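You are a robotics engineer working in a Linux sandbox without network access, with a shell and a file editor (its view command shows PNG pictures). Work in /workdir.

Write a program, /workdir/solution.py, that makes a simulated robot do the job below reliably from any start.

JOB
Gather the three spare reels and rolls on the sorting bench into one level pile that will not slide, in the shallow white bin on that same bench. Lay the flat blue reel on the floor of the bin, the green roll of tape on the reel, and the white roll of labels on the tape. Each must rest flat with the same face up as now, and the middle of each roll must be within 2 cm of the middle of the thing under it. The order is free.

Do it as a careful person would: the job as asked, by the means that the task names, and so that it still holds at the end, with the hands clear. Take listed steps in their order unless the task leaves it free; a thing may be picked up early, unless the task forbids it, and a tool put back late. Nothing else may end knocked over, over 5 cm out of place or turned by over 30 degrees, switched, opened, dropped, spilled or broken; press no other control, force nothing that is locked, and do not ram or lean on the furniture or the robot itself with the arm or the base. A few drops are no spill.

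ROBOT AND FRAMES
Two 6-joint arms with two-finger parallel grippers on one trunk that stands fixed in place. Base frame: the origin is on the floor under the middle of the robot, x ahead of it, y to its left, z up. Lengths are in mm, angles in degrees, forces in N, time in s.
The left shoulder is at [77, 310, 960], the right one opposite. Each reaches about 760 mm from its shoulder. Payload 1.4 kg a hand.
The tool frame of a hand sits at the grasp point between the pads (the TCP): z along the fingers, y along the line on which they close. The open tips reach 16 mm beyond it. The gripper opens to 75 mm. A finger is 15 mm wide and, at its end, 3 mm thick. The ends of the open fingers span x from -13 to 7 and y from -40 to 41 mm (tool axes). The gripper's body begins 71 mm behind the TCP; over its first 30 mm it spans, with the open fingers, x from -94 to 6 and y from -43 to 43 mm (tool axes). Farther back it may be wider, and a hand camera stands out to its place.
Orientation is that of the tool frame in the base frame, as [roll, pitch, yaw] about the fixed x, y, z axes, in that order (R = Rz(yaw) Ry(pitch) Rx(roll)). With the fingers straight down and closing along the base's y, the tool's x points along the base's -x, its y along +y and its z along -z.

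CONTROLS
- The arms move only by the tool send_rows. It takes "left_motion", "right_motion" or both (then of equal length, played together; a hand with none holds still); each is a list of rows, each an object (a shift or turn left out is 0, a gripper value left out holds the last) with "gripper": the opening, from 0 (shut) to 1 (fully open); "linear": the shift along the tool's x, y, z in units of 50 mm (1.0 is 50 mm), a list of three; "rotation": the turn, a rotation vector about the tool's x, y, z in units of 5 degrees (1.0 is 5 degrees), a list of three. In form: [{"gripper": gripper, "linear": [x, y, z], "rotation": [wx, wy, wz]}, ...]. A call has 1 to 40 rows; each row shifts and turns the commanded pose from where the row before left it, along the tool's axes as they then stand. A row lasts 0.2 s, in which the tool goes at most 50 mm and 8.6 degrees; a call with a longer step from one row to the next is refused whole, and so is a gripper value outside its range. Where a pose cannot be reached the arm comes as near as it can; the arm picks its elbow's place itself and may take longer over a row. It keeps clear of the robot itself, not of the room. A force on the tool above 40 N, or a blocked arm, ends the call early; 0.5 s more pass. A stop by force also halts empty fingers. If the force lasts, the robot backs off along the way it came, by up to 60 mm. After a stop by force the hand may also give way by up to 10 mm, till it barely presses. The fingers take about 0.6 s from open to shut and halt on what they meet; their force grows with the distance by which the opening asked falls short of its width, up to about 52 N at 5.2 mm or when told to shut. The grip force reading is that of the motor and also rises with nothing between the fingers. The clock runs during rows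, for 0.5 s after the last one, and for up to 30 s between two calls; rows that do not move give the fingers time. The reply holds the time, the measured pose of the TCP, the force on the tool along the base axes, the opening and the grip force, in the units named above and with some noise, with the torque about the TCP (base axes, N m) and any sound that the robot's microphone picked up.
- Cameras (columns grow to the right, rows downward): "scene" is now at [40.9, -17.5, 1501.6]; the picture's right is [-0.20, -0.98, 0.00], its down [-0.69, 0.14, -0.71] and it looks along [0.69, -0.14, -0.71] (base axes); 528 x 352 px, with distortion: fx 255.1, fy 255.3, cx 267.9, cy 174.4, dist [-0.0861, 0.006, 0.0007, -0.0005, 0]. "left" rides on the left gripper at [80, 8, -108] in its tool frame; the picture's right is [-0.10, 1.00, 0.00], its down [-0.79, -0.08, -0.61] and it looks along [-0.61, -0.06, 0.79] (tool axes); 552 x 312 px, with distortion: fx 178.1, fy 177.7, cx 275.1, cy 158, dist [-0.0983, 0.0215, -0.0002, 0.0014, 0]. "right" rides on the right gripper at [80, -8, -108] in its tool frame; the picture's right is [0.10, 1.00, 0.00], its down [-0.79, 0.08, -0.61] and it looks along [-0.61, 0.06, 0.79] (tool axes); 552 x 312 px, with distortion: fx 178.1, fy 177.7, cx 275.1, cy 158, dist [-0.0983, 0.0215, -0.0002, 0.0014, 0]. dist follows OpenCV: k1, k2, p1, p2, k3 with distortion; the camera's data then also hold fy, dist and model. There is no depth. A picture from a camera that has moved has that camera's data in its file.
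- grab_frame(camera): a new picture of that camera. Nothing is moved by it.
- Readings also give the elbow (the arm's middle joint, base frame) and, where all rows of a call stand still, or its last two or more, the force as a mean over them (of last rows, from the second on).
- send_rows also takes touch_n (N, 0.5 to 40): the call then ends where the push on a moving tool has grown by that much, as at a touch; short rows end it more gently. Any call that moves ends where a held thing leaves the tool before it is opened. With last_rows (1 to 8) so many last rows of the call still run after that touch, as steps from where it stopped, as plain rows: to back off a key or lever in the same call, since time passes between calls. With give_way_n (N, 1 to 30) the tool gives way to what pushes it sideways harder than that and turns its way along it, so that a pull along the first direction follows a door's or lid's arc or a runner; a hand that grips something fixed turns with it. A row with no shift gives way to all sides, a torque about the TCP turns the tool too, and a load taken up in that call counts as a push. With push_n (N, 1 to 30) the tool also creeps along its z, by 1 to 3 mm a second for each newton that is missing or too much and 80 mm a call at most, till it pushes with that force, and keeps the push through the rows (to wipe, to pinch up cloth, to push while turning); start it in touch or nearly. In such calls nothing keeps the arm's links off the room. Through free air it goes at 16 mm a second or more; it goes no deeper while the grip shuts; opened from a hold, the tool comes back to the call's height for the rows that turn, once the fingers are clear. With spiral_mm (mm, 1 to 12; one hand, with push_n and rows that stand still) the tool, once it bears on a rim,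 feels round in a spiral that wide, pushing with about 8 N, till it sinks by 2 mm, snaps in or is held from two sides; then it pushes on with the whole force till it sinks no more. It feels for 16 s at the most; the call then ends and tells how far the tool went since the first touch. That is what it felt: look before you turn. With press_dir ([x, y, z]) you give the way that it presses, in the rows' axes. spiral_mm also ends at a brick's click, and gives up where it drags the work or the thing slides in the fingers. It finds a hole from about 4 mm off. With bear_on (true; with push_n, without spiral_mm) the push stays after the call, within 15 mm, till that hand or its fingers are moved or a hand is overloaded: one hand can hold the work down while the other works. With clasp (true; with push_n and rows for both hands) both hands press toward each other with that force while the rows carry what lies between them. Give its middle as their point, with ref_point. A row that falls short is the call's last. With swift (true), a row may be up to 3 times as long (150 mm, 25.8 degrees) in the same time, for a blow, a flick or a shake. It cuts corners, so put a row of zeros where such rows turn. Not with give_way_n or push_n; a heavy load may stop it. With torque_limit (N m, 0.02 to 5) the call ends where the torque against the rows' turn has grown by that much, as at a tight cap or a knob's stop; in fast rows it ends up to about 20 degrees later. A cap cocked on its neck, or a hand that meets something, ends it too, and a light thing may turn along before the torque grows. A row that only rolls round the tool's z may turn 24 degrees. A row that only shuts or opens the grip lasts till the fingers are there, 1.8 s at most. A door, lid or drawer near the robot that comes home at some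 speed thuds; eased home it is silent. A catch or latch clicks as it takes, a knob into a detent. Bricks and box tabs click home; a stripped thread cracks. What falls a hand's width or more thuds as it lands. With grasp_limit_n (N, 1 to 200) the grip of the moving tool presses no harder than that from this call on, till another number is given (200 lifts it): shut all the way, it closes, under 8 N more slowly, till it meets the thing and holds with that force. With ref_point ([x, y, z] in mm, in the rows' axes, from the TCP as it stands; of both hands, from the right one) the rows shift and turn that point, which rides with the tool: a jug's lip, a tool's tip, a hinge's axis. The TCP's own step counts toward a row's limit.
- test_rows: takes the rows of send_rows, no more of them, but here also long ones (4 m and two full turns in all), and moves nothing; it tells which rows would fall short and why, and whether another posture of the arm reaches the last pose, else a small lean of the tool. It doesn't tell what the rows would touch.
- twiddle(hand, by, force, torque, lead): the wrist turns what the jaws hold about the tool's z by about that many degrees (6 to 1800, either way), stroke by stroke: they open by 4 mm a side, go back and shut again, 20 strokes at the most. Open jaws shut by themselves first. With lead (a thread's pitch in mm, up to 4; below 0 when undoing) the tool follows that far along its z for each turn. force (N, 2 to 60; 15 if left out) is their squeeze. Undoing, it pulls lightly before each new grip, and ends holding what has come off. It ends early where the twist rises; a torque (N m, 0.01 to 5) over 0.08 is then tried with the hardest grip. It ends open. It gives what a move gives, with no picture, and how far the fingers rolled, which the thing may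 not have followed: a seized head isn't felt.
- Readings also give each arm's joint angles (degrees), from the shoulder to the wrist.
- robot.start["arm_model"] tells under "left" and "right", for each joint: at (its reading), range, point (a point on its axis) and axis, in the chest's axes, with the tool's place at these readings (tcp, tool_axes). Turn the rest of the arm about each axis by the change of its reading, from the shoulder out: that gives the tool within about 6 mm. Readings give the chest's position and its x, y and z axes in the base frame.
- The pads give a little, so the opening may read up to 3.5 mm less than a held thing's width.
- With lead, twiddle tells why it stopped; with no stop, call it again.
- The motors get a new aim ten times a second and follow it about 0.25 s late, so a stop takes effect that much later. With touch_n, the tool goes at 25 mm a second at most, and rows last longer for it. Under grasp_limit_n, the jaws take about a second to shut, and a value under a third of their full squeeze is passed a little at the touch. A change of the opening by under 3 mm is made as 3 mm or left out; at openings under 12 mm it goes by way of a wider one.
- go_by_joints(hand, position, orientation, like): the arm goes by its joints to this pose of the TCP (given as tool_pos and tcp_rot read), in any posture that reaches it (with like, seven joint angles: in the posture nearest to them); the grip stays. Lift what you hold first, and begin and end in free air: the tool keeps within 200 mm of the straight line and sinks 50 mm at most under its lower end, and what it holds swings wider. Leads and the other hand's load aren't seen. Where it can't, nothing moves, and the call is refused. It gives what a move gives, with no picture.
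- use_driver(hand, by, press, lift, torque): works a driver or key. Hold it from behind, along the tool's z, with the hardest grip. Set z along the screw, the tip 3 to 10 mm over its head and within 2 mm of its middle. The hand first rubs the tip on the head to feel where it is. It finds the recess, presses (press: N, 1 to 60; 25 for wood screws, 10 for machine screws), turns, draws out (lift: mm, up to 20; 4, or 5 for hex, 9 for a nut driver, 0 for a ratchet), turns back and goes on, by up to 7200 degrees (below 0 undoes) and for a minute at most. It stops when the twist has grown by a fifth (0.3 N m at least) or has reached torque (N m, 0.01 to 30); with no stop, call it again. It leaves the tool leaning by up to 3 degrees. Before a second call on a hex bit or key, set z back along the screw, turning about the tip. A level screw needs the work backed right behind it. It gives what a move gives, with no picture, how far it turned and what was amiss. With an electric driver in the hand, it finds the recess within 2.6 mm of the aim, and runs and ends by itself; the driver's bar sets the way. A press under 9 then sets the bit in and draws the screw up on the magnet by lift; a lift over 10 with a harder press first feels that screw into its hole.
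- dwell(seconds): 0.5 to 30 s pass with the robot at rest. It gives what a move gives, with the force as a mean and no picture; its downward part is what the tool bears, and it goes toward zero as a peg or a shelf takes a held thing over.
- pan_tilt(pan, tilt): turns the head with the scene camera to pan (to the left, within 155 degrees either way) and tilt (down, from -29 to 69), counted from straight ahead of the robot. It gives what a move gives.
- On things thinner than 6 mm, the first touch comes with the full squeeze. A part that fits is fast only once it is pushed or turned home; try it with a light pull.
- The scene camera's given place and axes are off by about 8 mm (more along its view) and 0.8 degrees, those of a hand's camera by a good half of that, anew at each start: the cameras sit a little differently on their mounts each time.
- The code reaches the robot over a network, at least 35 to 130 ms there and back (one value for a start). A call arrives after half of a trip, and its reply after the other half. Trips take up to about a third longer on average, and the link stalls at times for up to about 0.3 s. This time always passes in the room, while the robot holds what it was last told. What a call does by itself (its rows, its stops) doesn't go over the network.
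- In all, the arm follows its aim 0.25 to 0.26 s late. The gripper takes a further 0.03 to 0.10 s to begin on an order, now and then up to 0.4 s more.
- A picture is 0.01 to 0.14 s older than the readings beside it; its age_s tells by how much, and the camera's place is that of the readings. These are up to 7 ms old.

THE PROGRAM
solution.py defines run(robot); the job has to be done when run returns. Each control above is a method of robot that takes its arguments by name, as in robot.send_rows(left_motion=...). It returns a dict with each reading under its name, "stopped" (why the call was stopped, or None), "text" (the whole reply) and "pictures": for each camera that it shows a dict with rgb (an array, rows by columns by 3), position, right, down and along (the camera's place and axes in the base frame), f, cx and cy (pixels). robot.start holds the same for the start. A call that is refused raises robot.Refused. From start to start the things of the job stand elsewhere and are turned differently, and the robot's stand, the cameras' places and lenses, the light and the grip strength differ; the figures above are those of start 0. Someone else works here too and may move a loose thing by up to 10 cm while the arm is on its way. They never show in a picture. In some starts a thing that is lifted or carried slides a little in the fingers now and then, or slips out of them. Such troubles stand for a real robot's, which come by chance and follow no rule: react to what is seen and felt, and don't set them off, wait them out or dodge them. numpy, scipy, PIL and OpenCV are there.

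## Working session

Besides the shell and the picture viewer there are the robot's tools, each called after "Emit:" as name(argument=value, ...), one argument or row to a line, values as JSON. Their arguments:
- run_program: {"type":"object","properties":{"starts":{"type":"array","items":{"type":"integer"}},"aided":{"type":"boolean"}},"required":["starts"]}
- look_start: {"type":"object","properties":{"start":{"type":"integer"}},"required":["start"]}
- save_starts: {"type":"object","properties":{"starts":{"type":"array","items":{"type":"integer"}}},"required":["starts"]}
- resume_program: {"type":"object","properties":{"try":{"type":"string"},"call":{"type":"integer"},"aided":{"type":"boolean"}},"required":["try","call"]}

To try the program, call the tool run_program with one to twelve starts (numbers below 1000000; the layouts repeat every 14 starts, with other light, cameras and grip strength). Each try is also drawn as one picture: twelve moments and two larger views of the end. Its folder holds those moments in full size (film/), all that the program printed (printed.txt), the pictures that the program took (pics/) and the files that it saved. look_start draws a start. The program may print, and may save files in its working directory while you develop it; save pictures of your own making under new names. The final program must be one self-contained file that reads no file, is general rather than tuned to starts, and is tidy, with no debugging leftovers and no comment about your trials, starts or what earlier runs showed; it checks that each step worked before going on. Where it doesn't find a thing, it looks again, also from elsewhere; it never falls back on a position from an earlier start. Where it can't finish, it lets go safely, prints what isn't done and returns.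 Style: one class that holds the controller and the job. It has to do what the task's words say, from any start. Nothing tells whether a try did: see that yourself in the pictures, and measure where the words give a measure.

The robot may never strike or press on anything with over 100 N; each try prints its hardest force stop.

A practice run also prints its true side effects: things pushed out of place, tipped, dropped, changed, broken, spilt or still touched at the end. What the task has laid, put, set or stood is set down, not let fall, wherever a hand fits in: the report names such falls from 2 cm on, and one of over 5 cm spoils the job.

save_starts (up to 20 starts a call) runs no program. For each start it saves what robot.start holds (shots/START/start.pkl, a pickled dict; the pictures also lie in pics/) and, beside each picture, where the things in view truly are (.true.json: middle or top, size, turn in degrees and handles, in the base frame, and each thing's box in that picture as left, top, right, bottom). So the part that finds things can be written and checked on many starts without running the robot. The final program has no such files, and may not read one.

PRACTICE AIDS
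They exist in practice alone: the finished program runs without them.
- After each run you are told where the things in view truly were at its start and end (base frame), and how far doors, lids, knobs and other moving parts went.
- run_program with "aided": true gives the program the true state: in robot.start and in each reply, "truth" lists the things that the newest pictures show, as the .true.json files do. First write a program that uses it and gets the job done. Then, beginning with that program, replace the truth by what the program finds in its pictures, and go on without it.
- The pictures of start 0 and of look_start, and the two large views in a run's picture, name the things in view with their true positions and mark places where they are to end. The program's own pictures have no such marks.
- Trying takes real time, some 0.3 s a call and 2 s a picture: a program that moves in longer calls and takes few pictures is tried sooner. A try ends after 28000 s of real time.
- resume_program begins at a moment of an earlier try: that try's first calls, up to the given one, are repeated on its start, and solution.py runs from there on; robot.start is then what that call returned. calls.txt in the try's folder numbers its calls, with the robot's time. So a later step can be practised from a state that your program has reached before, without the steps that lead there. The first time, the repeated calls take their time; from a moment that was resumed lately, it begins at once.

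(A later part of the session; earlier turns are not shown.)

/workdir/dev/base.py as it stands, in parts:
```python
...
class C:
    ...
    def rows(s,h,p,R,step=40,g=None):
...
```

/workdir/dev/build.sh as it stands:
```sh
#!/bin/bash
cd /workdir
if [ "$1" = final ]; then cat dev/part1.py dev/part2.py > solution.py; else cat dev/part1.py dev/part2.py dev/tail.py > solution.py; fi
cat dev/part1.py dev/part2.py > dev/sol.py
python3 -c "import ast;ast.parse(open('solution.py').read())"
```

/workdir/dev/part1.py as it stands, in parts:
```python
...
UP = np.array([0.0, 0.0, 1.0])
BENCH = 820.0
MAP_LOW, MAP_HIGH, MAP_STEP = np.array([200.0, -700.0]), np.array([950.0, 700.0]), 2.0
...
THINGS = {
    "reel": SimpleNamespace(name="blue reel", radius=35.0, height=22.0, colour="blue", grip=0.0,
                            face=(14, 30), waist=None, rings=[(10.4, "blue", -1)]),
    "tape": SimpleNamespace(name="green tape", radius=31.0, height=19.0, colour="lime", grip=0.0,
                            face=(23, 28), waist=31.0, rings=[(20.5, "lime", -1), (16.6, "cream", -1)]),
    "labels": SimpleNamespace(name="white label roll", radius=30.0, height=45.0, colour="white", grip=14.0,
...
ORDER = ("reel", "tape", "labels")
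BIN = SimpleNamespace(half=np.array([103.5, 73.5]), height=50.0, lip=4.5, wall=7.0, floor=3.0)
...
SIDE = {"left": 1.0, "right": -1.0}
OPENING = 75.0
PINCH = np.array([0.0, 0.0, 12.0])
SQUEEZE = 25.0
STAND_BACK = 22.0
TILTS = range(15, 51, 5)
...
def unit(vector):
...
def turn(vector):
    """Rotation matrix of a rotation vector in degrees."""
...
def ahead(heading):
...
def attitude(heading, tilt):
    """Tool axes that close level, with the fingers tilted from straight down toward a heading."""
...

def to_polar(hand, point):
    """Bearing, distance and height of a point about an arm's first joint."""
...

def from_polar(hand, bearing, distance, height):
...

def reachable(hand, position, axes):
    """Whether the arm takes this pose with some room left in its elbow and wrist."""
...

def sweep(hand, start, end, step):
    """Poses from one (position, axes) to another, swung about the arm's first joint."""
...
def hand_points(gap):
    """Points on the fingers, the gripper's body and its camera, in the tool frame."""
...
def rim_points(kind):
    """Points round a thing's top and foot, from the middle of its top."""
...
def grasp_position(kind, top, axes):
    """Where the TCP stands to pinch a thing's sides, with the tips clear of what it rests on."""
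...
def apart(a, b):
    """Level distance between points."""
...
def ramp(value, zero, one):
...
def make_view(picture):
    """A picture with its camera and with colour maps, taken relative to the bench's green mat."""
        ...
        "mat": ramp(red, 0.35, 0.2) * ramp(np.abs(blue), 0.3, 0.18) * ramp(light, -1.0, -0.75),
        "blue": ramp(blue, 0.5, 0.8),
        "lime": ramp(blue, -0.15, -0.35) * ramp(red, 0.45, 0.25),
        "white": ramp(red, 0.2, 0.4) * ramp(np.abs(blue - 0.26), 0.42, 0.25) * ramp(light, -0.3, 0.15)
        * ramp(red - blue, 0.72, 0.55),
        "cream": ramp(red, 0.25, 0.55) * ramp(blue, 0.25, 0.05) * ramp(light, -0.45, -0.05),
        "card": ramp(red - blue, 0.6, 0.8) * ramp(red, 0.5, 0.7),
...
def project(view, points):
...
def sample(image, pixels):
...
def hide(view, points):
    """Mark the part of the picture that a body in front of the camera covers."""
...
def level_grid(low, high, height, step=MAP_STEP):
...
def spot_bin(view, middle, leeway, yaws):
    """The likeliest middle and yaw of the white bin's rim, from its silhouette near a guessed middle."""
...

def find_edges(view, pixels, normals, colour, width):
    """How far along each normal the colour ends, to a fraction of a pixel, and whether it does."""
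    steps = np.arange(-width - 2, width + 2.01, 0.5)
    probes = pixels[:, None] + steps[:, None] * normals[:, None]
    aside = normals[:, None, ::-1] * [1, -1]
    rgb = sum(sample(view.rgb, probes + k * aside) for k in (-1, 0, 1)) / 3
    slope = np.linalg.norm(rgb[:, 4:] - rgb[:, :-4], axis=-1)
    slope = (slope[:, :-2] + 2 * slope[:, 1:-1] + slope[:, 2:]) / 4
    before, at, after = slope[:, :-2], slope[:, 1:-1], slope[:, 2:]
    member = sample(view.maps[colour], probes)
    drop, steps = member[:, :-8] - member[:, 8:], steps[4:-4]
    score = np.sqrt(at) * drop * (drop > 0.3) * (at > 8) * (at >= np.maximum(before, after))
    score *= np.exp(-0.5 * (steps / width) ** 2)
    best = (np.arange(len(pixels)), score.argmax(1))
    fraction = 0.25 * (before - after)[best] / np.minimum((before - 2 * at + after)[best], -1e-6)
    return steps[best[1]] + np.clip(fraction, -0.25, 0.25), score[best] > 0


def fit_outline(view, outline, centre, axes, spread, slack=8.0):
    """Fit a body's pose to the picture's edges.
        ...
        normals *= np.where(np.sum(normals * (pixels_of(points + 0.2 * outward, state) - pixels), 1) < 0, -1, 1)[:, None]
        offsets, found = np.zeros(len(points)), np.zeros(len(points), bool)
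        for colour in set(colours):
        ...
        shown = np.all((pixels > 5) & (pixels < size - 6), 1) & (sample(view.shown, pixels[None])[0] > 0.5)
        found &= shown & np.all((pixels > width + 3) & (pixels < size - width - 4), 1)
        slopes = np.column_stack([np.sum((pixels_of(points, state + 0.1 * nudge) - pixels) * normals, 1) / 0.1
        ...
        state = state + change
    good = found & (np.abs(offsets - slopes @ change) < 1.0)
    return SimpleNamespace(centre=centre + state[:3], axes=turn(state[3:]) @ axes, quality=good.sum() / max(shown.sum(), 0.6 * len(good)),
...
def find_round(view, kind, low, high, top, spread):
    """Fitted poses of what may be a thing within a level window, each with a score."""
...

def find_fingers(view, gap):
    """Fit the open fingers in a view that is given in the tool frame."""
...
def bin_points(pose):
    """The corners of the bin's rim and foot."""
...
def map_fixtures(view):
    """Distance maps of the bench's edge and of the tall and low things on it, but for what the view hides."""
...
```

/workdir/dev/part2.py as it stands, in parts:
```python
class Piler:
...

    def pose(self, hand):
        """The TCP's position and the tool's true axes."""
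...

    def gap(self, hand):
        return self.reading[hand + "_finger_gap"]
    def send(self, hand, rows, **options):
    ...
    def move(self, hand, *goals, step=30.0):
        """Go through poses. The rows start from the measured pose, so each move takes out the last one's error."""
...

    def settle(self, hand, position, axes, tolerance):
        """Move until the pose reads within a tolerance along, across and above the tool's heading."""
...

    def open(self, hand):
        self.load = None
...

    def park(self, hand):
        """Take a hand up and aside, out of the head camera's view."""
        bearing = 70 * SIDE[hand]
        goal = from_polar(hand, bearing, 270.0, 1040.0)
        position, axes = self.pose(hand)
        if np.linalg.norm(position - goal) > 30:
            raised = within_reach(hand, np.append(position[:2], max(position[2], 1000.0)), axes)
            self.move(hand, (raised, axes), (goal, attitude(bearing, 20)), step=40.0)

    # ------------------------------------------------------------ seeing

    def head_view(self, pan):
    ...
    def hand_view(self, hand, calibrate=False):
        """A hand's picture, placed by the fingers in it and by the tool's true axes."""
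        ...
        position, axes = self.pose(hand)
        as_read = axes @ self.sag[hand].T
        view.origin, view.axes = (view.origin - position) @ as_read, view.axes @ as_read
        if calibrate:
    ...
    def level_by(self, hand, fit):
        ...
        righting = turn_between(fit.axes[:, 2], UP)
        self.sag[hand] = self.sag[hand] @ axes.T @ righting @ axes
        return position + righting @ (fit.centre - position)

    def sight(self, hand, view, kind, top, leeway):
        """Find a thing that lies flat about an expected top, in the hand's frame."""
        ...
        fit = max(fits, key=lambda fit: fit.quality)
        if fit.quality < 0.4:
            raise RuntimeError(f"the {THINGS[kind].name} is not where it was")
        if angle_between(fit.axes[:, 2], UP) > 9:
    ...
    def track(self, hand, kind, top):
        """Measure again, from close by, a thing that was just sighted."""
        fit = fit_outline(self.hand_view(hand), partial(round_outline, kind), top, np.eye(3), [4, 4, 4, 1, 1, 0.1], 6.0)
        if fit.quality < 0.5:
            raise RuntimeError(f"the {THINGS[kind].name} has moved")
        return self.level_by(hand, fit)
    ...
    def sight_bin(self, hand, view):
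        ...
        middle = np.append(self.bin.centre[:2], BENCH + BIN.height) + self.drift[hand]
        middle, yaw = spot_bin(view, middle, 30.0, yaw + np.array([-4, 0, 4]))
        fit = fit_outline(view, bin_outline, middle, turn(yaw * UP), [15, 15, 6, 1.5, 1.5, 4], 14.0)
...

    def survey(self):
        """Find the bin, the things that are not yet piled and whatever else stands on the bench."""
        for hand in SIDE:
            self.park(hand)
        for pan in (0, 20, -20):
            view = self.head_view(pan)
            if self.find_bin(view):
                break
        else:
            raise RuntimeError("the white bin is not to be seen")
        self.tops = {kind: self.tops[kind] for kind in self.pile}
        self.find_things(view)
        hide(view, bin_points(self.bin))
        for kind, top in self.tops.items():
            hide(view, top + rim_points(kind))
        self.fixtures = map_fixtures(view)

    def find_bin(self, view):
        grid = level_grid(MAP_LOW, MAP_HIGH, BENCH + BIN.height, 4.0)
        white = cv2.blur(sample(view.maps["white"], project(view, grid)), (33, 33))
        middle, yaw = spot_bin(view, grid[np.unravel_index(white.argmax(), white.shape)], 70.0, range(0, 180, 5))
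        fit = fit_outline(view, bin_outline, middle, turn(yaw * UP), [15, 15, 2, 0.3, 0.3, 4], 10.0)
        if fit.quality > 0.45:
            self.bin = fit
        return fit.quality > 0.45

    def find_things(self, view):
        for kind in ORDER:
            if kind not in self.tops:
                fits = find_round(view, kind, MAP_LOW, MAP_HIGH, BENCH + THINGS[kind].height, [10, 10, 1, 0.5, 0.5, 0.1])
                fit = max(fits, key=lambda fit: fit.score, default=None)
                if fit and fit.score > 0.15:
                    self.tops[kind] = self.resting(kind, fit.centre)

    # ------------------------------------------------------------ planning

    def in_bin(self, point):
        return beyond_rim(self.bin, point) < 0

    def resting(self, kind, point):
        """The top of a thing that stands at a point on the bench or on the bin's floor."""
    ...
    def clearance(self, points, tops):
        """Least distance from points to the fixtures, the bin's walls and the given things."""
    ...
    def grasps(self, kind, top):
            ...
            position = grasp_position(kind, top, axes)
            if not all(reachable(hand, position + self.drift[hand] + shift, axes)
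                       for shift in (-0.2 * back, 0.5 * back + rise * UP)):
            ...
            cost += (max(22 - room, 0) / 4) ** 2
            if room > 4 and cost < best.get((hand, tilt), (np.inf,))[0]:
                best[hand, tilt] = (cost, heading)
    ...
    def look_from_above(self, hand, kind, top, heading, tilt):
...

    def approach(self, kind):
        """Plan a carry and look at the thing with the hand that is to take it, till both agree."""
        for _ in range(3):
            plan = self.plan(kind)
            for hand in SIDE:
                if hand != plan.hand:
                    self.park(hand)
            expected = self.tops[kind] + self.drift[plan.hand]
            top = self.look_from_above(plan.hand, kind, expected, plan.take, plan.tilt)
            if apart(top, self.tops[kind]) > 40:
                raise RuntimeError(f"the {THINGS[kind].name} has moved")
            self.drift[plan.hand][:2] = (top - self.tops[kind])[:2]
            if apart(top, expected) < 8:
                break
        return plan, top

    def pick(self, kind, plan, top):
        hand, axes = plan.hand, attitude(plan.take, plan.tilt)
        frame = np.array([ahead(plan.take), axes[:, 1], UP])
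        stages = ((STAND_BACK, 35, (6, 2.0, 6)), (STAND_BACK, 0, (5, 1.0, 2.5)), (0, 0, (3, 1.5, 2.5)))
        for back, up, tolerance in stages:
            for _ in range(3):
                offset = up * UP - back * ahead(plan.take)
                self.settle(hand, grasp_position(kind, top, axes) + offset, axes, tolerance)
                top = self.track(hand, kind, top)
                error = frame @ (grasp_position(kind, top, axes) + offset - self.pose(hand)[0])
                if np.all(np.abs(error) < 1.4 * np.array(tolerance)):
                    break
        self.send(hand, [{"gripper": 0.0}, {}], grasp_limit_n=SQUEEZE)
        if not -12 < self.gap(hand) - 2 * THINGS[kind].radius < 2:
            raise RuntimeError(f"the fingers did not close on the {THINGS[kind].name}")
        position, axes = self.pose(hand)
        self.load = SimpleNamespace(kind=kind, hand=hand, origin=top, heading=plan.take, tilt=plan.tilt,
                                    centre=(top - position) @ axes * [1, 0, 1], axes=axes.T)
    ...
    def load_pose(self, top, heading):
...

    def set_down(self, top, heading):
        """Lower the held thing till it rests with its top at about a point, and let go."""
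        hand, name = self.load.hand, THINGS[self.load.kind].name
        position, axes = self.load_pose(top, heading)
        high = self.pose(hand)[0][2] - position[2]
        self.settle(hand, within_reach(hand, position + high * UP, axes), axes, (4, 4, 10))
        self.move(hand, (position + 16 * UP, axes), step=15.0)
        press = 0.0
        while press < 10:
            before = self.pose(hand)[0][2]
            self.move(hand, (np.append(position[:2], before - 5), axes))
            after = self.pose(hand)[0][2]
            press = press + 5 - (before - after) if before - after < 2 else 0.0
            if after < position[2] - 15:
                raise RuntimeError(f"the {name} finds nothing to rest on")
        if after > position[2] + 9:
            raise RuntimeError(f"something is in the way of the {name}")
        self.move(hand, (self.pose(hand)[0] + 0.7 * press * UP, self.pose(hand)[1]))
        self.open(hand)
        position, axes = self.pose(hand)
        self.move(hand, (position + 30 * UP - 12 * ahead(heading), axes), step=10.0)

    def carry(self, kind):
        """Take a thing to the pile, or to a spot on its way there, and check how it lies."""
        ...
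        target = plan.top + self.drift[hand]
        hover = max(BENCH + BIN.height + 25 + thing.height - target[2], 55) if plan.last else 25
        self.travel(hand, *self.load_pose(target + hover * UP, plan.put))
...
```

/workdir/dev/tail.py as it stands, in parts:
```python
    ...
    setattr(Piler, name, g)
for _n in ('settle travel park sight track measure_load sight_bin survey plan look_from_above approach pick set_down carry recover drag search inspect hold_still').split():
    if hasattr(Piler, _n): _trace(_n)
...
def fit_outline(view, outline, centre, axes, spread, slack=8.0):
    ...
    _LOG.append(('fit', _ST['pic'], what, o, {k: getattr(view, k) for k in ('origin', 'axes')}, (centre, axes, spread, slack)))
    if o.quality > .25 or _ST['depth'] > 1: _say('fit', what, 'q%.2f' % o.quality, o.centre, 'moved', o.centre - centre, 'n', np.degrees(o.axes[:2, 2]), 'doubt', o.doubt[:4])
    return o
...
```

```bash
cd /workdir; python3 - <<'E'
s=open('dev/part1.py').read()
s=s.replace('''"lime": ramp(blue, -0.15, -0.35) * ramp(red, 0.45, 0.25),''','''"lime": ramp(0.7 * red - 1.3 * blue, 0.12, 0.26) * ramp(red, 0.45, 0.2),''')
s=s.replace('''ramp(blue, 0.25, 0.05) * ramp(light, -0.45, -0.05),''','''ramp(blue, 0.25, 0.1) * ramp(light, -1.1, -0.4),''')
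s=s.replace('''"blue": ramp(blue, 0.5, 0.8),''','''"blue": ramp(blue - 0.5 * red, 0.4, 0.9),''')
old=s[s.index('def find_edges('):s.index('def fit_outline(')]
new='''def find_edges(view, pixels, normals, colour, width):
    """How far along each normal an edge lies that has the colour inside it, and how sure that is (0 to 1)."""
    steps = np.arange(-width - 2, width + 2.01, 0.5)
    probes = pixels[:, None] + steps[:, None] * normals[:, None]
    aside = normals[:, None, ::-1] * [1, -1]
    rgb = sum(sample(view.rgb, probes + k * aside) for k in (-1, 0, 1)) / 3
    slope = np.linalg.norm(rgb[:, 4:] - rgb[:, :-4], axis=-1)
    slope = (slope[:, :-2] + 2 * slope[:, 1:-1] + slope[:, 2:]) / 4
    before, at, after = slope[:, :-2], slope[:, 1:-1], slope[:, 2:]
    member = sample(view.maps[colour], probes)
    inside, drop, steps = member[:, :-8], member[:, :-8] - member[:, 8:], steps[4:-4]
    sure = np.where(drop > 0.25, 1.0, 0.5 * (inside > 0.5) * (at > 12)) * (at > 7) * (at >= np.maximum(before, after))
    score = sure * np.sqrt(at) * (0.3 + drop) * np.exp(-0.5 * (steps / width) ** 2)
    best = (np.arange(len(pixels)), score.argmax(1))
    fraction = 0.25 * (before - after)[best] / np.minimum((before - 2 * at + after)[best], -1e-6)
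    return steps[best[1]] + np.clip(fraction, -0.25, 0.25), sure[best]


'''
s=s.replace(old,new)
s=s.replace('''offsets, found = np.zeros(len(points)), np.zeros(len(points), bool)''','''offsets, found = np.zeros((2, len(points)))''')
s=s.replace('''        found &= shown & np.all''','''        found *= shown & np.all''')
s=s.replace('''    good = found & (np.abs''','''    good = found * (np.abs''')
open('dev/part1.py','w').write(s)
E
dev/build.sh
cat > dev/refit.py <<'E'
"""re-run logged fits with the present vision code"""
from tools import *; from sol import *
import sys
for run in sys.argv[1:]:
    L=load(run); G={g[5]:g for g in grabs(L)}; out=[]; last=None
    for e in L:
        if e[0]!='fit' or e[1]>32: continue
        g=G[e[1]]
        if last!=e[1]: V=make_view(g[2]['pictures'][g[1]]); last=e[1]
        V.origin=e[4]['origin'];V.axes=e[4]['axes']
        w=e[2]; ol=bin_outline if w=='bin' else partial(round_outline,w) if w in ORDER else partial(finger_outline,w)
        o=fit_outline(V,ol,*e[5]); d=np.linalg.norm(o.centre-e[3].centre)
        out.append('%d%s %.2f>%.2f%s'%(e[1],str(w)[0],e[3].quality,o.quality,' d%.1f'%d if d>1.5 else ''))
    print(' | '.join(out))
E
python3 dev/refit.py 005_start3 005_start5; python3 dev/t7.py | tail -16
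```

```text
1b 0.86>0.86 | 1r 0.65>0.63 | 1r 0.65>0.64 | 1r 0.13>0.12 d12.9 | 1r 0.12>0.20 d7.4 | 1r 0.10>0.09 d13.9 | 1r 0.10>0.20 d10.9 | 1t 0.96>0.91 | 1t 0.96>0.92 | 1l 0.97>0.97 | 1l 0.97>0.97 | 1l 0.34>0.39 | 1l 0.34>0.39 | 1l 0.21>0.26 | 1l 0.21>0.25 | 27 0.80>0.82 | 2r 0.95>0.96 | 2r 0.94>0.97 | 2r 0.41>0.45 d1.8 | 37 0.86>0.89 | 3r 0.96>0.97 | 3r 0.96>0.97 | 3r 0.12>0.13 d7.9 | 3r 0.14>0.13 | 3r 0.09>0.08 d5.8 | 3r 0.10>0.10 | 3r 0.96>0.97 | 4r 0.91>0.92 | 5r 0.78>0.74 | 6r 0.81>0.77 | 7r 0.81>0.78 | 8r 0.73>0.68 d2.0 | 8b 0.98>0.77 | 97 0.96>0.96 | 9r 0.95>0.90 | 9r 0.96>0.90 | 9r 0.06>0.08 d16.0 | 9r 0.05>0.05 d4.4 | 9r 0.10>0.11 d3.1 | 9r 0.10>0.10 d2.5 | 9r 0.95>0.90 | 107 1.00>1.00 | 10t 0.90>0.93 | 10t 0.90>0.93 | 10t 0.90>0.93 | 11t 0.93>0.96 | 12t 0.57>0.83 | 13t 0.61>0.86 | 14t 0.26>0.80 d9.9 | 14r 0.93>0.95 | 14r 0.93>0.95 | 14r 0.03>0.04 d8.2 | 14r 0.10>0.10 d10.3 | 14r 0.10>0.10 d1.8 | 14r 0.13>0.14 | 14r 0.93>0.95 | 157 0.96>0.96 | 15t 0.71>0.80 | 15t 0.71>0.80 | 15t 0.71>0.80 | 167 0.73>0.83 | 16l 0.93>0.93 | 16l 0.93>0.93 | 16l 0.11>0.12 | 16l 0.13>0.15 d1.6 | 16l 0.20>0.17 | 16l 0.20>0.21 d1.7 | 16l 0.93>0.93 | 177 0.79>0.91 | 17l 0.90>0.90 | 17l 0.90>0.90 | 17l 0.11>0.15 d1.9 | 17l 0.10>0.14 d3.1 | 17l 0.18>0.20 | 17l 0.19>0.19 | 17l 0.90>0.90 | 18l 0.89>0.89 | 19l 0.89>0.89 | 20l 0.90>0.90 | 21l 0.81>0.80 | 22l 0.68>0.64 | 22t 0.73>0.79 | 22t 0.72>0.79 | 22t 0.04>0.03 | 23b 0.88>0.88 | 23l 0.97>0.97 | 23l 0.97>0.97 | 23l 0.20>0.20 d5.6 | 23l 0.21>0.29 | 23l 0.30>0.34 | 23l 0.31>0.32 | 247 0.95>0.97 | 24l 0.90>0.90 | 24l 0.90>0.90 | 24l 0.17>0.24 | 24l 0.17>0.23 d1.7 | 24l 0.14>0.18 | 24l 0.13>0.21 d2.2 | 24l 0.90>0.90 | 25l 0.84>0.86 | 26l 0.86>0.89 | 27l 0.85>0.87 | 28l 0.86>0.87 | 29l 0.91>0.79 | 29t 0.00>0.04 d10.4 | 30b 0.93>0.93 | 30l 0.99>0.99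 | 30l 0.99>0.99 | 30l 0.24>0.29 | 30l 0.24>0.29 | 30l 0.24>0.27 | 30l 0.26>0.29 | 317 0.88>0.95 | 31l 0.91>0.91 | 31l 0.91>0.91 | 31l 0.20>0.28 d4.9 | 31l 0.21>0.27 d4.0 | 31l 0.14>0.16 d10.3 | 31l 0.13>0.14 d12.0 | 31l 0.91>0.91 | 32l 0.83>0.87
1b 0.96>0.97 | 1r 0.42>0.55 | 1r 0.42>0.55 | 1r 0.21>0.21 d15.3 | 1r 0.18>0.12 d4.8 | 1r 0.23>0.19 d2.2 | 1r 0.22>0.18 d2.0 | 1t 0.71>0.67 | 1t 0.70>0.66 | 1l 0.99>0.99 | 1l 0.99>0.99 | 1l 0.14>0.26 | 1l 0.17>0.26 | 1l 0.16>0.28 d2.0 | 1l 0.15>0.28 | 27 0.96>0.97 | 2r 0.87>0.87 | 2r 0.87>0.86 | 2r 0.09>0.13 d5.4 | 2r 0.14>0.15 d2.0 | 2r 0.09>0.10 d5.0 | 2r 0.08>0.09 d4.4 | 2r 0.13>0.09 d2.3 | 37 0.93>0.97 | 3r 0.91>0.93 | 3r 0.91>0.93 | 3r 0.12>0.13 d6.3 | 3r 0.14>0.12 | 3r 0.10>0.15 d10.3 | 3r 0.12>0.10 | 3r 0.91>0.93 | 4r 0.94>0.95 | 5r 0.45>0.74 | 6b 0.96>0.97 | 6r 0.50>0.55 | 6r 0.51>0.55 | 6r 0.22>0.22 | 6r 0.21>0.22 | 6r 0.26>0.21 | 6r 0.26>0.21 d2.1 | 6t 0.70>0.62 | 6t 0.71>0.62 | 6l 0.99>0.99 | 6l 0.99>0.99 | 6l 0.14>0.27 | 6l 0.16>0.27 | 6l 0.33>0.31 | 6l 0.33>0.31 | 77 0.95>0.97 | 7r 0.91>0.90 | 7r 0.91>0.92 | 7r 0.13>0.15 d2.8 | 7r 0.14>0.14 d1.7 | 7r 0.09>0.15 d26.4 | 7r 0.12>0.08 d11.6 | 7r 0.91>0.90 | 8r 0.94>0.95 | 9r 0.56>0.74 | 10r 0.46>0.72 | 11b 0.96>0.97 | 11r 0.36>0.55 | 11r 0.36>0.55 | 11r 0.29>0.27 | 11r 0.24>0.27 | 11r 0.24>0.18 | 11r 0.24>0.17 | 11t 0.72>0.72 | 11t 0.76>0.72 | 11l 0.99>0.99 | 11l 0.99>0.99 | 11l 0.29>0.33 | 11l 0.36>0.36 | 11l 0.11>0.23 d5.9 | 11l 0.11>0.20 d3.0 | 127 0.91>0.93 | 12r 0.88>0.87 | 12r 0.88>0.87 | 12r 0.12>0.13 d1.6 | 12r 0.13>0.12 d1.7 | 12r 0.12>0.11 d26.6 | 12r 0.10>0.09 d3.3 | 12r 0.88>0.87 | 13r 0.90>0.94 | 14r 0.50>0.72 | 15r 0.44>0.76 d2.4 | 16b 0.97>0.97 | 16r 0.40>0.55 | 16r 0.40>0.55 | 16r 0.31>0.26 | 16r 0.28>0.26 | 16r 0.19>0.18 d6.8 | 16r 0.22>0.23 d1.8 | 16t 0.71>0.69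 | 16t 0.71>0.69 | 16l 0.99>0.99 | 16l 0.99>0.99 | 16l 0.33>0.36 | 16l 0.33>0.36 | 16l 0.14>0.25 | 16l 0.14>0.26 d1.8 | 177 0.91>0.93 | 17r 0.92>0.96 | 17r 0.92>0.96 | 17r 0.13>0.12 d13.7 | 17r 0.12>0.14 | 17r 0.09>0.06 d19.6 | 17r 0.17>0.09 d3.4 | 17r 0.92>0.96 | 18r 0.87>0.88 | 19r 0.53>0.74 | 20r 0.43>0.70 d2.0 | 21b 0.97>0.97 | 21r 0.42>0.55 | 21r 0.44>0.55 | 21r 0.24>0.27 | 21r 0.22>0.23 | 21r 0.19>0.22 d11.6 | 21r 0.21>0.14 d6.3 | 21t 0.76>0.70 | 21t 0.80>0.69 | 21l 0.99>0.99 | 21l 0.99>0.99 | 21l 0.17>0.27 | 21l 0.14>0.27 d1.5 | 21l 0.15>0.20 d2.5 | 21l 0.11>0.20 d4.9 | 227 0.93>0.94 | 22r 0.90>0.91 | 22r 0.90>0.91 | 22r 0.14>0.13 d9.7 | 22r 0.13>0.15 d7.8 | 22r 0.09>0.13 d8.3 | 22r 0.13>0.08 d13.9 | 22r 0.90>0.91 | 23r 0.81>0.86 | 24r 0.53>0.69 | 25r 0.43>0.73 d1.6 | 26b 0.95>0.96 | 26r 0.55>0.56 | 26r 0.55>0.56 | 26r 0.31>0.25 | 26r 0.29>0.22 | 26r 0.19>0.15 | 26r 0.18>0.17 | 26t 0.77>0.70 | 26t 0.77>0.70 | 26l 0.99>0.99 | 26l 0.99>0.99 | 26l 0.13>0.25 d4.1 | 26l 0.14>0.25 d9.6 | 26l 0.15>0.21 d4.4 | 26l 0.11>0.22 d1.6 | 277 0.89>0.92 | 27r 0.92>0.93 | 27r 0.92>0.93 | 27r 0.12>0.12 d11.6 | 27r 0.12>0.13 | 27r 0.14>0.15 | 27r 0.10>0.15 | 27r 0.92>0.93 | 28r 0.85>0.89 | 29r 0.54>0.76 | 30r 0.41>0.74 d2.2 | 31b 0.96>0.97 | 31r 0.40>0.55 | 31r 0.40>0.55 | 31r 0.21>0.24 | 31r 0.23>0.24 d1.6 | 31r 0.24>0.19 d2.6 | 31r 0.23>0.21 | 31t 0.77>0.71 | 31t 0.78>0.71 | 31l 0.99>0.99 | 31l 0.99>0.99 | 31l 0.14>0.27 d1.7 | 31l 0.16>0.27 d1.8 | 31l 0.10>0.23 d4.5 | 31l 0.11>0.22 d1.8 | 327 0.93>0.94 | 32r 0.91>0.89 | 32r 0.91>0.89 | 32r 0.12>0.12 d3.4 | 32r 0.13>0.13 d2.6 | 32r 0.12>0.12 d6.8 | 32r 0.10>0.10 d2.3 | 32r 0.91>0.89
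004_start0 bin [ 4.7 17.1 34.4] 89.0 90 88.43922354061367 0.975
   reel [12.6 22.4 11. ] [np.float64(0.49), np.float64(0.14), np.float64(0.05)]
   tape [ 5.4 13.9 10. ] [np.float64(0.52)]
   labels [14.3 12.2 23.2] [np.float64(0.79), np.float64(0.25), np.float64(0.17)]
004_start3 bin [-1.8  6.6 34.6] -99.0 80 80.12746631649118 1.0
   reel [ 9.2  7.1 11.2] [np.float64(0.49), np.float64(0.06), np.float64(0.11)]
   tape [ 5.5  6.2 10.3] [np.float64(0.87)]
   labels [-0.4  4.7 23.2] [np.float64(0.79), np.float64(0.24), np.float64(0.18)]
004_start5 bin [-15.  -11.7  25.4] -158.0 20 21.283322393327357 0.9625
   reel [-13.7 -13.5  10.9] [np.float64(0.52), np.float64(0.05), np.float64(0.08)]
   tape [-11.  -12.3  10.2] [np.float64(0.62)]
   labels [-15.2 -11.5  22.6] [np.float64(0.8), np.float64(0.12), np.float64(0.09)]
004_start10 bin [-1.9 -1.4 26.4] -91.0 90 89.1178855695407 1.0
   reel [-2.6 -0.7 10.8] [np.float64(0.56), np.float64(0.12), np.float64(0.1)]
   tape [-2.8 -2.  10.1] [np.float64(0.63)]
   labels [ 1.2 -0.1 22.7] [np.float64(0.8), np.float64(0.1), np.float64(0.1)]
```

```bash
cd /workdir; grep -n "PRINT" runs/005_start3/trace.txt | head -5; awk '/PRINT/{n++} n==3' runs/005_start3/trace.txt | cut -c1-190 | sed 's/^ *//' | head -40
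```

```text
293:PRINT Looking again: something is in the way of the white label roll.
383:PRINT Looking again: the green tape is not where it was.
477:PRINT Looking again: the white label roll has moved.
514:PRINT Looking again: the white label roll is not where it was.
549:PRINT Looking again: the white label roll is not where it was.
PRINT Looking again: the white label roll has moved.
recover
park left
park right
#163 t196.3 r 22 rows -> [  76.5 -575.4 1061.1] F [-0.2  0.6 -2.4] gap 75.0 0.0 
survey
park left
park right
#164 t198.5 r 8 rows -> [ 164.5 -546.3 1038.9] F [ 0.8 -3.1  3.8] gap 75.0 0.0 
#166 PIC 38 scene reel[ 524. -281.  835.] t0 tape[ 515. -285.  855.] t0 labels[ 414. -402.  842.] t0 bin[ 528. -280.  845.] t0
fit bin q0.90 [ 528.6 -273.7  873.1] moved [-5.4  0.3  3.1] n [-0.1  0.2] doubt [1.3 0.8 1.6 0.3]
fit labels q0.97 [ 413.5 -397.2  865.1] moved [-0.5  2.8  0.1] n [ 0.  -0.1] doubt [0.7 0.7 1.  0.5]
fit labels q0.97 [ 413.5 -397.2  865.2] moved [-0.   0.   0.1] n [ 0.  -0.1] doubt [0.7 0.7 1.  0.5]
fit labels q0.27 [ 476.2 -576.5  865.1] moved [ 4.2 -2.5  0.1] n [-0.  0.] doubt [1.1 1.4 1.  0.5]
fit labels q0.27 [ 476.3 -576.7  865.1] moved [ 0.  -0.2  0. ] n [-0.  0.] doubt [1.1 1.4 1.  0.5]
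carry labels
approach labels
plan labels
=> {cost=4.6 hand=right tilt=25 take=14.6 put=13.2 top=[ 575.1 -178.5  909. ] last=True}
park left
look_from_above right labels [ 415. -398.  865.] 14.6 25
travel right [ 385.9 -405.5  946. ] R(h15 t25.0 r0.0)
#167 t204.2 r 17 rows -> [ 431.8 -386.9  935.4] F [-2.3  0.1 -0.5] gap 75.0 0.1 
#168 PIC 39 right reel[ 524. -281.  835.] t0 tape[ 515. -285.  855.] t0 labels[ 414. -402.  842.] t0 bin[ 528. -280.  845.] t0
fit 75.0 q0.41 [ 10.2  12.4 -19.4] moved [-1.8  0.4 -3.4] n [-0. -0.] doubt [0.8 0.2 1.4 0. ]
sight right view labels [ 415. -398.  865.] 45.0
fit labels q0.11 [ 369.9 -393.5  863.7] moved [-0.1 -4.6 -1.3] n [1.3 1.3] doubt [5.1 2.7 7.7 2.7]
fit labels q0.13 [ 370.8 -392.7  861.8] moved [ 0.8  0.8 -1.9] n [1.7 2.3] doubt [4.8 2.5 7.3 2.5]
fit labels q0.19 [ 367.4 -356.8  884.6] moved [-12.6  -1.8  19.6] n [ 1.1 -1.9] doubt [2.7 1.5 2.7 1.4]
fit labels q0.20 [ 366.1 -357.5  886.1] moved [-1.3 -0.8  1.5] n [ 1.8 -2.7] doubt [1.8 1.  1.7 1.4]
fit labels q0.17 [ 413.6 -374.2  879.5] moved [-8.3  2.8 14.5] n [-0.2 -1.9] doubt [1.6 1.5 2.2 2.9]
fit labels q0.26 [ 417.7 -370.3  874.2] moved [ 4.1  3.8 -5.3] n [-6.1 -2.8] doubt [1.8 1.5 1.4 2.5]
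fit labels q0.13 [ 421.6 -398.8  872.6] moved [ 6.6 -0.8  7.6] n [-0.1 -0.4] doubt [2.7 3.6 1.9 4.6]
!! RuntimeError('the white label roll is not where it was')
!! RuntimeError('the white label roll is not where it was')
!! RuntimeError('the white label roll is not where it was')
!! RuntimeError('the white label roll is not where it was')
```

```bash
cd /workdir; python3 - <<'E'
s=open('dev/part1.py').read()
old=s[s.index('def reachable('):s.index('def sweep(')]
new='''def stretch(hand, position, axes):
    """How far the wrist is from the shoulder in a pose; infinite where the wrist cannot bend to it."""
    upper, fore, elbow_offset = 264.0, 252.3, 13.8
    bearing, distance, height = to_polar(hand, position - 166.4 * axes[:, 2] - 44.0 * axes[:, 0])
    link = unit(np.array([axes[:, 2] @ ahead(bearing), axes[2, 2]]))
    wrist = np.array([distance - 20.0, height - 960.0]) - 74.0 * link
    span = np.linalg.norm(wrist)
    if not 150 < span < upper + fore:
        return np.inf
    fore_slope = np.arctan2(wrist[1], wrist[0]) - np.arccos((fore**2 + span**2 - upper**2) / (2 * fore * span))
    bend = np.degrees(fore_slope - np.arctan2(link[1], link[0])) + elbow_offset
    return span if abs(bend) < 78 else np.inf


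'''
print(old)
s=s.replace(old,new)
s=s.replace('SQUEEZE = 25.0\n','EASY_STRETCH, FULL_STRETCH = 496.0, 506.0\nSQUEEZE = 25.0\n')
open('dev/part1.py','w').write(s)
E
cat > dev/t12.py <<'E'
from tools import *; from part1 import *
L=load('005_start3')
for g in grabs(L)[1:22:2]:
    h=g[1]; R=Rotation.from_euler('xyz',g[3][h+'_tcp_rot'],degrees=True).as_matrix(); position=np.array(g[3][h+'_tool_pos']); axes=R; hand=h
    upper, fore, elbow_offset = 264.0, 252.3, 13.8
    bearing, distance, height = to_polar(hand, position - 166.4 * axes[:, 2] - 44.0 * axes[:, 0])
    link = unit(np.array([axes[:, 2] @ ahead(bearing), axes[2, 2]]))
    wrist = np.array([distance - 20.0, height - 960.0]) - 74.0 * link
    span = np.linalg.norm(wrist)
    fs = np.arctan2(wrist[1], wrist[0]) - np.arccos(min(1,(fore**2 + span**2 - upper**2) / (2 * fore * span)))
    print(np.array(g[3][h+'_joint angles'])[[1,3,4]],'%.1f %.1f'%(span,np.degrees(fs - np.arctan2(link[1], link[0]))))
E
python3 dev/t12.py
```

```text
def reachable(hand, position, axes):
    """Whether the arm takes this pose with some room left in its elbow and wrist."""
    upper, fore, elbow_offset = 264.0, 252.3, 13.8
    bearing, distance, height = to_polar(hand, position - 166.4 * axes[:, 2] - 44.0 * axes[:, 0])
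    link = unit(np.array([axes[:, 2] @ ahead(bearing), axes[2, 2]]))
    wrist = np.array([distance - 20.0, height - 960.0]) - 74.0 * link
    span = np.linalg.norm(wrist)
    if not 150 < span < 508:
        return False
    fore_slope = np.arctan2(wrist[1], wrist[0]) - np.arccos((fore**2 + span**2 - upper**2) / (2 * fore * span))
    return abs(np.degrees(fore_slope - np.arctan2(link[1], link[0])) - elbow_offset) < 85


def within_reach(hand, position, axes):
    """The position, drawn toward the arm as far as is needed to reach it."""
    bearing, distance, height = to_polar(hand, position)
    for nearer in np.arange(distance, 150, -4.0):
        point = from_polar(hand, bearing, nearer, height)
        if reachable(hand, point, axes):
            return point
    return position



[48.1 47.3 64.1] 494.3 77.8
[44.7 65.2 51.3] 465.1 65.0
[54.3 57.3 50.6] 479.4 64.4
[55.8 34.9 70. ] 507.6 83.9
[21.5 88.6 53.4] 410.0 67.2
[ 26.1 105.5  30.1] 359.4 43.9
[58.8 27.5 75.3] 512.6 89.1
[  6.  105.1  51. ] 360.7 64.7
[ 11.7 113.2  37.5] 333.8 51.3
[ 14.5 118.   29.5] 317.1 43.3
[61.1 18.5 84.4] 515.9 98.4
```

```bash
cd /workdir; sed -i 's/np.arctan2(link\[1\], link\[0\])) + elbow_offset/np.arctan2(link[1], link[0])) - elbow_offset/' dev/part1.py; python3 - <<'E'
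s=open('dev/part2.py').read()
def sub(start,end,new):
    global s
    a=s.index(start); b=s.index(end,a); s=s[:a]+new+s[b:]
sub('    def pose(self, hand):','    def gap(self','''    def read_axes(self, hand):
        return Rotation.from_euler("xyz", self.reading[hand + "_tcp_rot"], degrees=True).as_matrix()

    def pose(self, hand):
        """The TCP's position and the tool's true axes."""
        return np.array(self.reading[hand + "_tool_pos"]), self.read_axes(hand) @ self.sag[hand]

    def within_reach(self, hand, position, axes):
        """The pose, drawn toward the arm as far as is needed to reach it with a bent elbow."""
        bearing, distance, height = to_polar(hand, position)
        for nearer in np.arange(distance, 200, -4.0):
            point = from_polar(hand, bearing, nearer, height)
            if stretch(hand, point, axes @ self.sag[hand].T) < EASY_STRETCH:
                return point, axes
        return position, axes

''')
sub('    def settle(','    def open(self','''    def settle(self, hand, position, axes, tolerance, step=15.0):
        """Move until the pose reads within a tolerance along, across and above the tool's heading."""
        for _ in range(5):
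            self.move(hand, (position, axes), step=step)
            if np.all(np.abs(heading_frame(axes) @ (self.pose(hand)[0] - position)) <= tolerance):
                return

    def rise(self, hand, height):
        """Go up till the TCP reads about as high as asked."""
        position, axes = self.pose(hand)
        for _ in range(4):
            if self.pose(hand)[0][2] < height - 6:
                self.move(hand, self.within_reach(hand, np.append(position[:2], height), axes), step=20.0)

    def travel(self, hand, position, axes):
        """Go up, across and down, no higher than it takes to clear everything on the way."""
        start, start_axes = self.pose(hand)
        body = hand_points(OPENING)
        if self.load:
            body = np.vstack([body, self.load.centre + rim_points(self.load.kind) @ self.load.axes.T])
        for height in np.arange(min(start[2], position[2]), 1080, 8.0):
            first, last = (self.within_reach(hand, np.append(point[:2], max(point[2], height)), frame)
                           for point, frame in ((start, start_axes), (position, axes)))
            points = np.vstack([point + body @ frame.T for point, frame in [first] + sweep(hand, first, last, 15.0)])
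            if points[:, 2].min() > BENCH + 24 and self.clearance(points - self.drift[hand], self.tops) > 22:
                break
        self.rise(hand, first[0][2])
        self.move(hand, last, self.within_reach(hand, position, axes), step=25.0 if self.load else 40.0)

''')
sub('    def park(self','    # ------------------------------------------------------------ seeing','''    def park(self, hand):
        """Take a hand up and aside, out of the head camera's view."""
        bearing = 70 * SIDE[hand]
        goal = from_polar(hand, bearing, 270.0, 1040.0)
        if np.linalg.norm(self.pose(hand)[0] - goal) > 30:
            self.rise(hand, 1010.0)
            self.move(hand, (goal, attitude(bearing, 20)), step=40.0)

''')
s=s.replace('''        as_read = axes @ self.sag[hand].T
''','''        as_read = self.read_axes(hand)
''')
s=s.replace('''        self.sag[hand] = self.sag[hand] @ axes.T @ righting @ axes
''','''        self.sag[hand] = self.read_axes(hand).T @ righting @ axes
''')
s=s.replace('if fit.quality < 0.4:\n            raise RuntimeError(f"the {THINGS[kind].name} is not where','if fit.quality < 0.5:\n            raise RuntimeError(f"the {THINGS[kind].name} is not where')
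s=s.replace('spot_bin(view, middle, 30.0,','spot_bin(view, middle, 40.0,')
sub('    def survey(self):','    # ------------------------------------------------------------ planning','''    def survey(self):
        """Find the bin, the pile, the loose things and whatever else stands on the bench."""
        for hand in SIDE:
            self.park(hand)
        for pan in (0, 20, -20):
            view = self.head_view(pan)
            found = find_bin(view)
            if found:
                break
        else:
            raise RuntimeError("the white bin is not to be seen")
        self.tops = {kind: self.tops[kind] + (found.centre - self.bin.centre) * [1, 1, 0] for kind in self.pile}
        self.bin = found
        while self.pile and not self.shows_pile(view):
            del self.tops[self.pile.pop()]
        for kind in ORDER[len(self.pile):]:
            self.locate(view, kind)
        hide(view, bin_points(self.bin))
        for kind, top in self.tops.items():
            hide(view, top + rim_points(kind))
        self.fixtures = map_fixtures(view)

    def shows_pile(self, view):
        """Whether the pile's top, or something that covers it, is still in its place."""
        top = self.tops[self.pile[-1]]
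        return any(fit.score > 0.12 for kind in ORDER[len(self.pile) - 1:]
                   for fit in find_round(view, kind, top[:2] - 25, top[:2] + 25, top[2] + THINGS[kind].height
                                         * (kind != self.pile[-1]), SURVEY_SPREAD))

    def locate(self, view, kind):
        """Note where a loose thing lies: on the bench, on the bin's floor or on the pile."""
        fits = find_round(view, kind, MAP_LOW, MAP_HIGH, BENCH + THINGS[kind].height, SURVEY_SPREAD)
        fit = max(fits, key=lambda fit: fit.score, default=None)
        if fit and fit.score > 0.15:
            goal, ray = self.goal(kind), fit.centre - view.origin
            raised = view.origin + ray * (goal[2] - view.origin[2]) / ray[2]
            self.tops[kind] = raised if apart(raised, goal) < 35 else self.resting(kind, fit.centre)

''')
sub('            if not all(reachable(','            if room > 4','''            span = max(stretch(hand, position + self.drift[hand] + shift, axes @ self.sag[hand].T)
                       for shift in (0, 0.5 * back + rise * UP))
            if span > FULL_STRETCH:
                continue
            room = self.clearance(np.vstack([position + shift + body @ axes.T for shift in (0, back)]), others)
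            cost += (max(22 - room, 0) / 4) ** 2 + (max(span - EASY_STRETCH + 8, 0) / 7) ** 2
''')
sub('    def approach(self','        self.send(hand, [{"gripper": 0.0}','''    def approach(self, kind):
        """Plan a carry and look at the thing with the hand that is to take it."""
        plan = self.plan(kind)
        for _ in range(3):
            hand = plan.hand
            self.park("left" if hand == "right" else "right")
            top = self.look_from_above(hand, kind, self.tops[kind] + self.drift[hand], plan.take, plan.tilt)
            if abs(top[2] - self.tops[kind][2]) > 14:
                self.tops[kind] = top - self.drift[hand]
            elif apart(top, self.tops[kind]) < 40:
                self.drift[hand][:2] = (top - self.tops[kind])[:2]
            else:
                break
            plan = self.plan(kind)
            if plan.hand == hand:
                return plan, top
        raise RuntimeError(f"the {THINGS[kind].name} has moved")

    def pick(self, kind, plan, top):
        """Come down short of a thing, slide the fingers forward round it and close them."""
        hand, axes, back = plan.hand, attitude(plan.take, plan.tilt), -STAND_BACK * ahead(plan.take)
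        self.travel(hand, grasp_position(kind, top, axes) + back + 45 * UP, axes)
        expected, top = top, self.sight(hand, self.hand_view(hand), kind, top, 25.0)
        if apart(top, expected) > 15:
            raise RuntimeError(f"the {THINGS[kind].name} has moved")
        for offset, tolerance in ((back + 25 * UP, (6, 2.5, 8)), (back, (5, 1.0, 3)), (0, (3.5, 1.5, 3))):
            for _ in range(3):
                self.settle(hand, grasp_position(kind, top, axes) + offset, axes, tolerance)
                top = self.track(hand, kind, top)
                error = heading_frame(axes) @ (grasp_position(kind, top, axes) + offset - self.pose(hand)[0])
                if np.all(np.abs(error) < 1.4 * np.array(tolerance)):
                    break
''')
sub('    def set_down(self','    def carry(self','''    def set_down(self, top, heading):
        """Lower the held thing till it rests with its top at about a point, and let go."""
        hand, name = self.load.hand, THINGS[self.load.kind].name
        position, axes = self.load_pose(top, heading)
        self.move(hand, self.within_reach(hand, np.append(position[:2], self.pose(hand)[0][2]), axes))
        self.settle(hand, position + 16 * UP, axes, (3.5, 3.5, 7))
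        press = 0.0
        while press < 9 or (press < 20 and self.pose(hand)[0][2] > position[2] + 5):
            before = self.pose(hand)[0]
            self.move(hand, (before - 5 * UP, self.pose(hand)[1]))
            sunk = before[2] - self.pose(hand)[0][2]
            press = press + 5 - sunk if sunk < 2 else 0.0
            if before[2] - sunk < position[2] - 15:
                raise RuntimeError(f"the {name} finds nothing to rest on")
        self.move(hand, (self.pose(hand)[0] + 0.7 * press * UP, self.pose(hand)[1]))
        if self.pose(hand)[0][2] > position[2] + 14:
            raise RuntimeError(f"something is in the way of the {name}")
        self.open(hand)
        self.rise(hand, self.pose(hand)[0][2] + 35)

''')
s=s.replace("target[2], 55) if plan.last else 25","target[2], 45) if plan.last else 30")
open('dev/part2.py','w').write(s)
s=open('dev/part1.py').read()
s=s.replace('''def to_polar(''','''def heading_frame(axes):
    """The level directions along and across a tool's heading, and up, as rows."""
    return np.array([np.cross(axes[:, 1], UP), axes[:, 1], UP])


def to_polar(''')
s=s.replace('''def find_fingers(''','''def find_bin(view):
    """The pose of the white bin's rim in a view of the whole bench, or None."""
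    grid = level_grid(MAP_LOW, MAP_HIGH, BENCH + BIN.height, 4.0)
    white = cv2.blur(sample(view.maps["white"], project(view, grid)), (33, 33))
    middle, yaw = spot_bin(view, grid[np.unravel_index(white.argmax(), white.shape)], 70.0, range(0, 180, 5))
    fit = fit_outline(view, bin_outline, middle, turn(yaw * UP), [15, 15, 3, 0.3, 0.3, 4], 10.0)
    return fit if fit.quality > 0.45 else None


def find_fingers(''')
s=s.replace('SQUEEZE = 25.0\n','SURVEY_SPREAD = [10, 10, 1, 0.5, 0.5, 0.1]\nSQUEEZE = 25.0\n')
open('dev/part1.py','w').write(s)
s=open('dev/tail.py').read()
s=s.replace("if o.quality > .25 or _ST['depth'] > 1: _say(","if o.quality > .4 or spread[0] in (4, 5): _say(").replace("'settle travel","'rise settle travel")
open('dev/tail.py','w').write(s)
E
dev/build.sh; python3 dev/t8.py | sed 's/np.float64//g; s/np.int64//g'
```

```text
004_start0 survey 0.8
   reel [604.6 245.4 842. ] {'cost': (37.6), 'hand': 'left', 'tilt': (25), 'take': (9.3), 'put': (-18.4), 'top': array([480., 160., 842.]), 'last': False} 0.3
      {'cost': (27.2), 'hand': 'right', 'tilt': (40), 'take': (47.6), 'put': (5.2), 'top': array([637.9, -87.1, 845. ]), 'last': True}
   tape [416.4 -11.1 839. ] {'cost': (10.8), 'hand': 'right', 'tilt': (40), 'take': (39.0), 'put': (5.2), 'top': array([637.9, -87.1, 864. ]), 'last': True} 0.0
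   labels [ 615.3 -272.8  865. ] {'cost': (7.3), 'hand': 'right', 'tilt': (40), 'take': (2.8), 'put': (20.2), 'top': array([637.9, -87.1, 909. ]), 'last': True} 0.0
004_start3 survey 0.8
   reel [497.2   3.1 842. ] {'cost': (6.4), 'hand': 'right', 'tilt': (20), 'take': (34.7), 'put': (-1.6), 'top': array([ 581.3, -176.1,  845. ]), 'last': True} 0.0
   tape [ 443.5 -106.8  839. ] {'cost': (3.0), 'hand': 'right', 'tilt': (25), 'take': (26.7), 'put': (-1.6), 'top': array([ 581.3, -176.1,  864. ]), 'last': True} 0.0
   labels [ 409.6 -397.3  865. ] {'cost': (2.8), 'hand': 'right', 'tilt': (25), 'take': (-15.5), 'put': (13.4), 'top': array([ 581.3, -176.1,  909. ]), 'last': True} 0.0
004_start5 survey 0.8
   reel [558.3  80.5 842. ] {'cost': (6.2), 'hand': 'left', 'tilt': (25), 'take': (-23.8), 'put': (-61.8), 'top': array([424.1, -87.8, 845. ]), 'last': True} 0.1
   tape [398.  242.7 839. ] {'cost': (3.0), 'hand': 'left', 'tilt': (25), 'take': (-9.6), 'put': (-61.8), 'top': array([424.1, -87.8, 864. ]), 'last': True} 0.0
   labels [ 341.8 -281.5  865. ] {'cost': (1.0), 'hand': 'right', 'tilt': (15), 'take': (3.8), 'put': (30.2), 'top': array([424.1, -87.8, 909. ]), 'last': True} 0.0
004_start10 survey 0.8
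   reel [476.4 253.3 842. ] {'cost': (2.0), 'hand': 'left', 'tilt': (15), 'take': (-6.4), 'put': (-7.3), 'top': array([408.2,  34.7, 845. ]), 'last': True} 0.1
   tape [358.2 252.  839. ] {'cost': (2.0), 'hand': 'left', 'tilt': (15), 'take': (-9.1), 'put': (-7.3), 'top': array([408.2,  34.7, 864. ]), 'last': True} 0.0
   labels [ 520.2 -236.1  865. ] {'cost': (4.0), 'hand': 'right', 'tilt': (30), 'take': (7.9), 'put': (43.9), 'top': array([408.2,  34.7, 909. ]), 'last': True} 0.0
```

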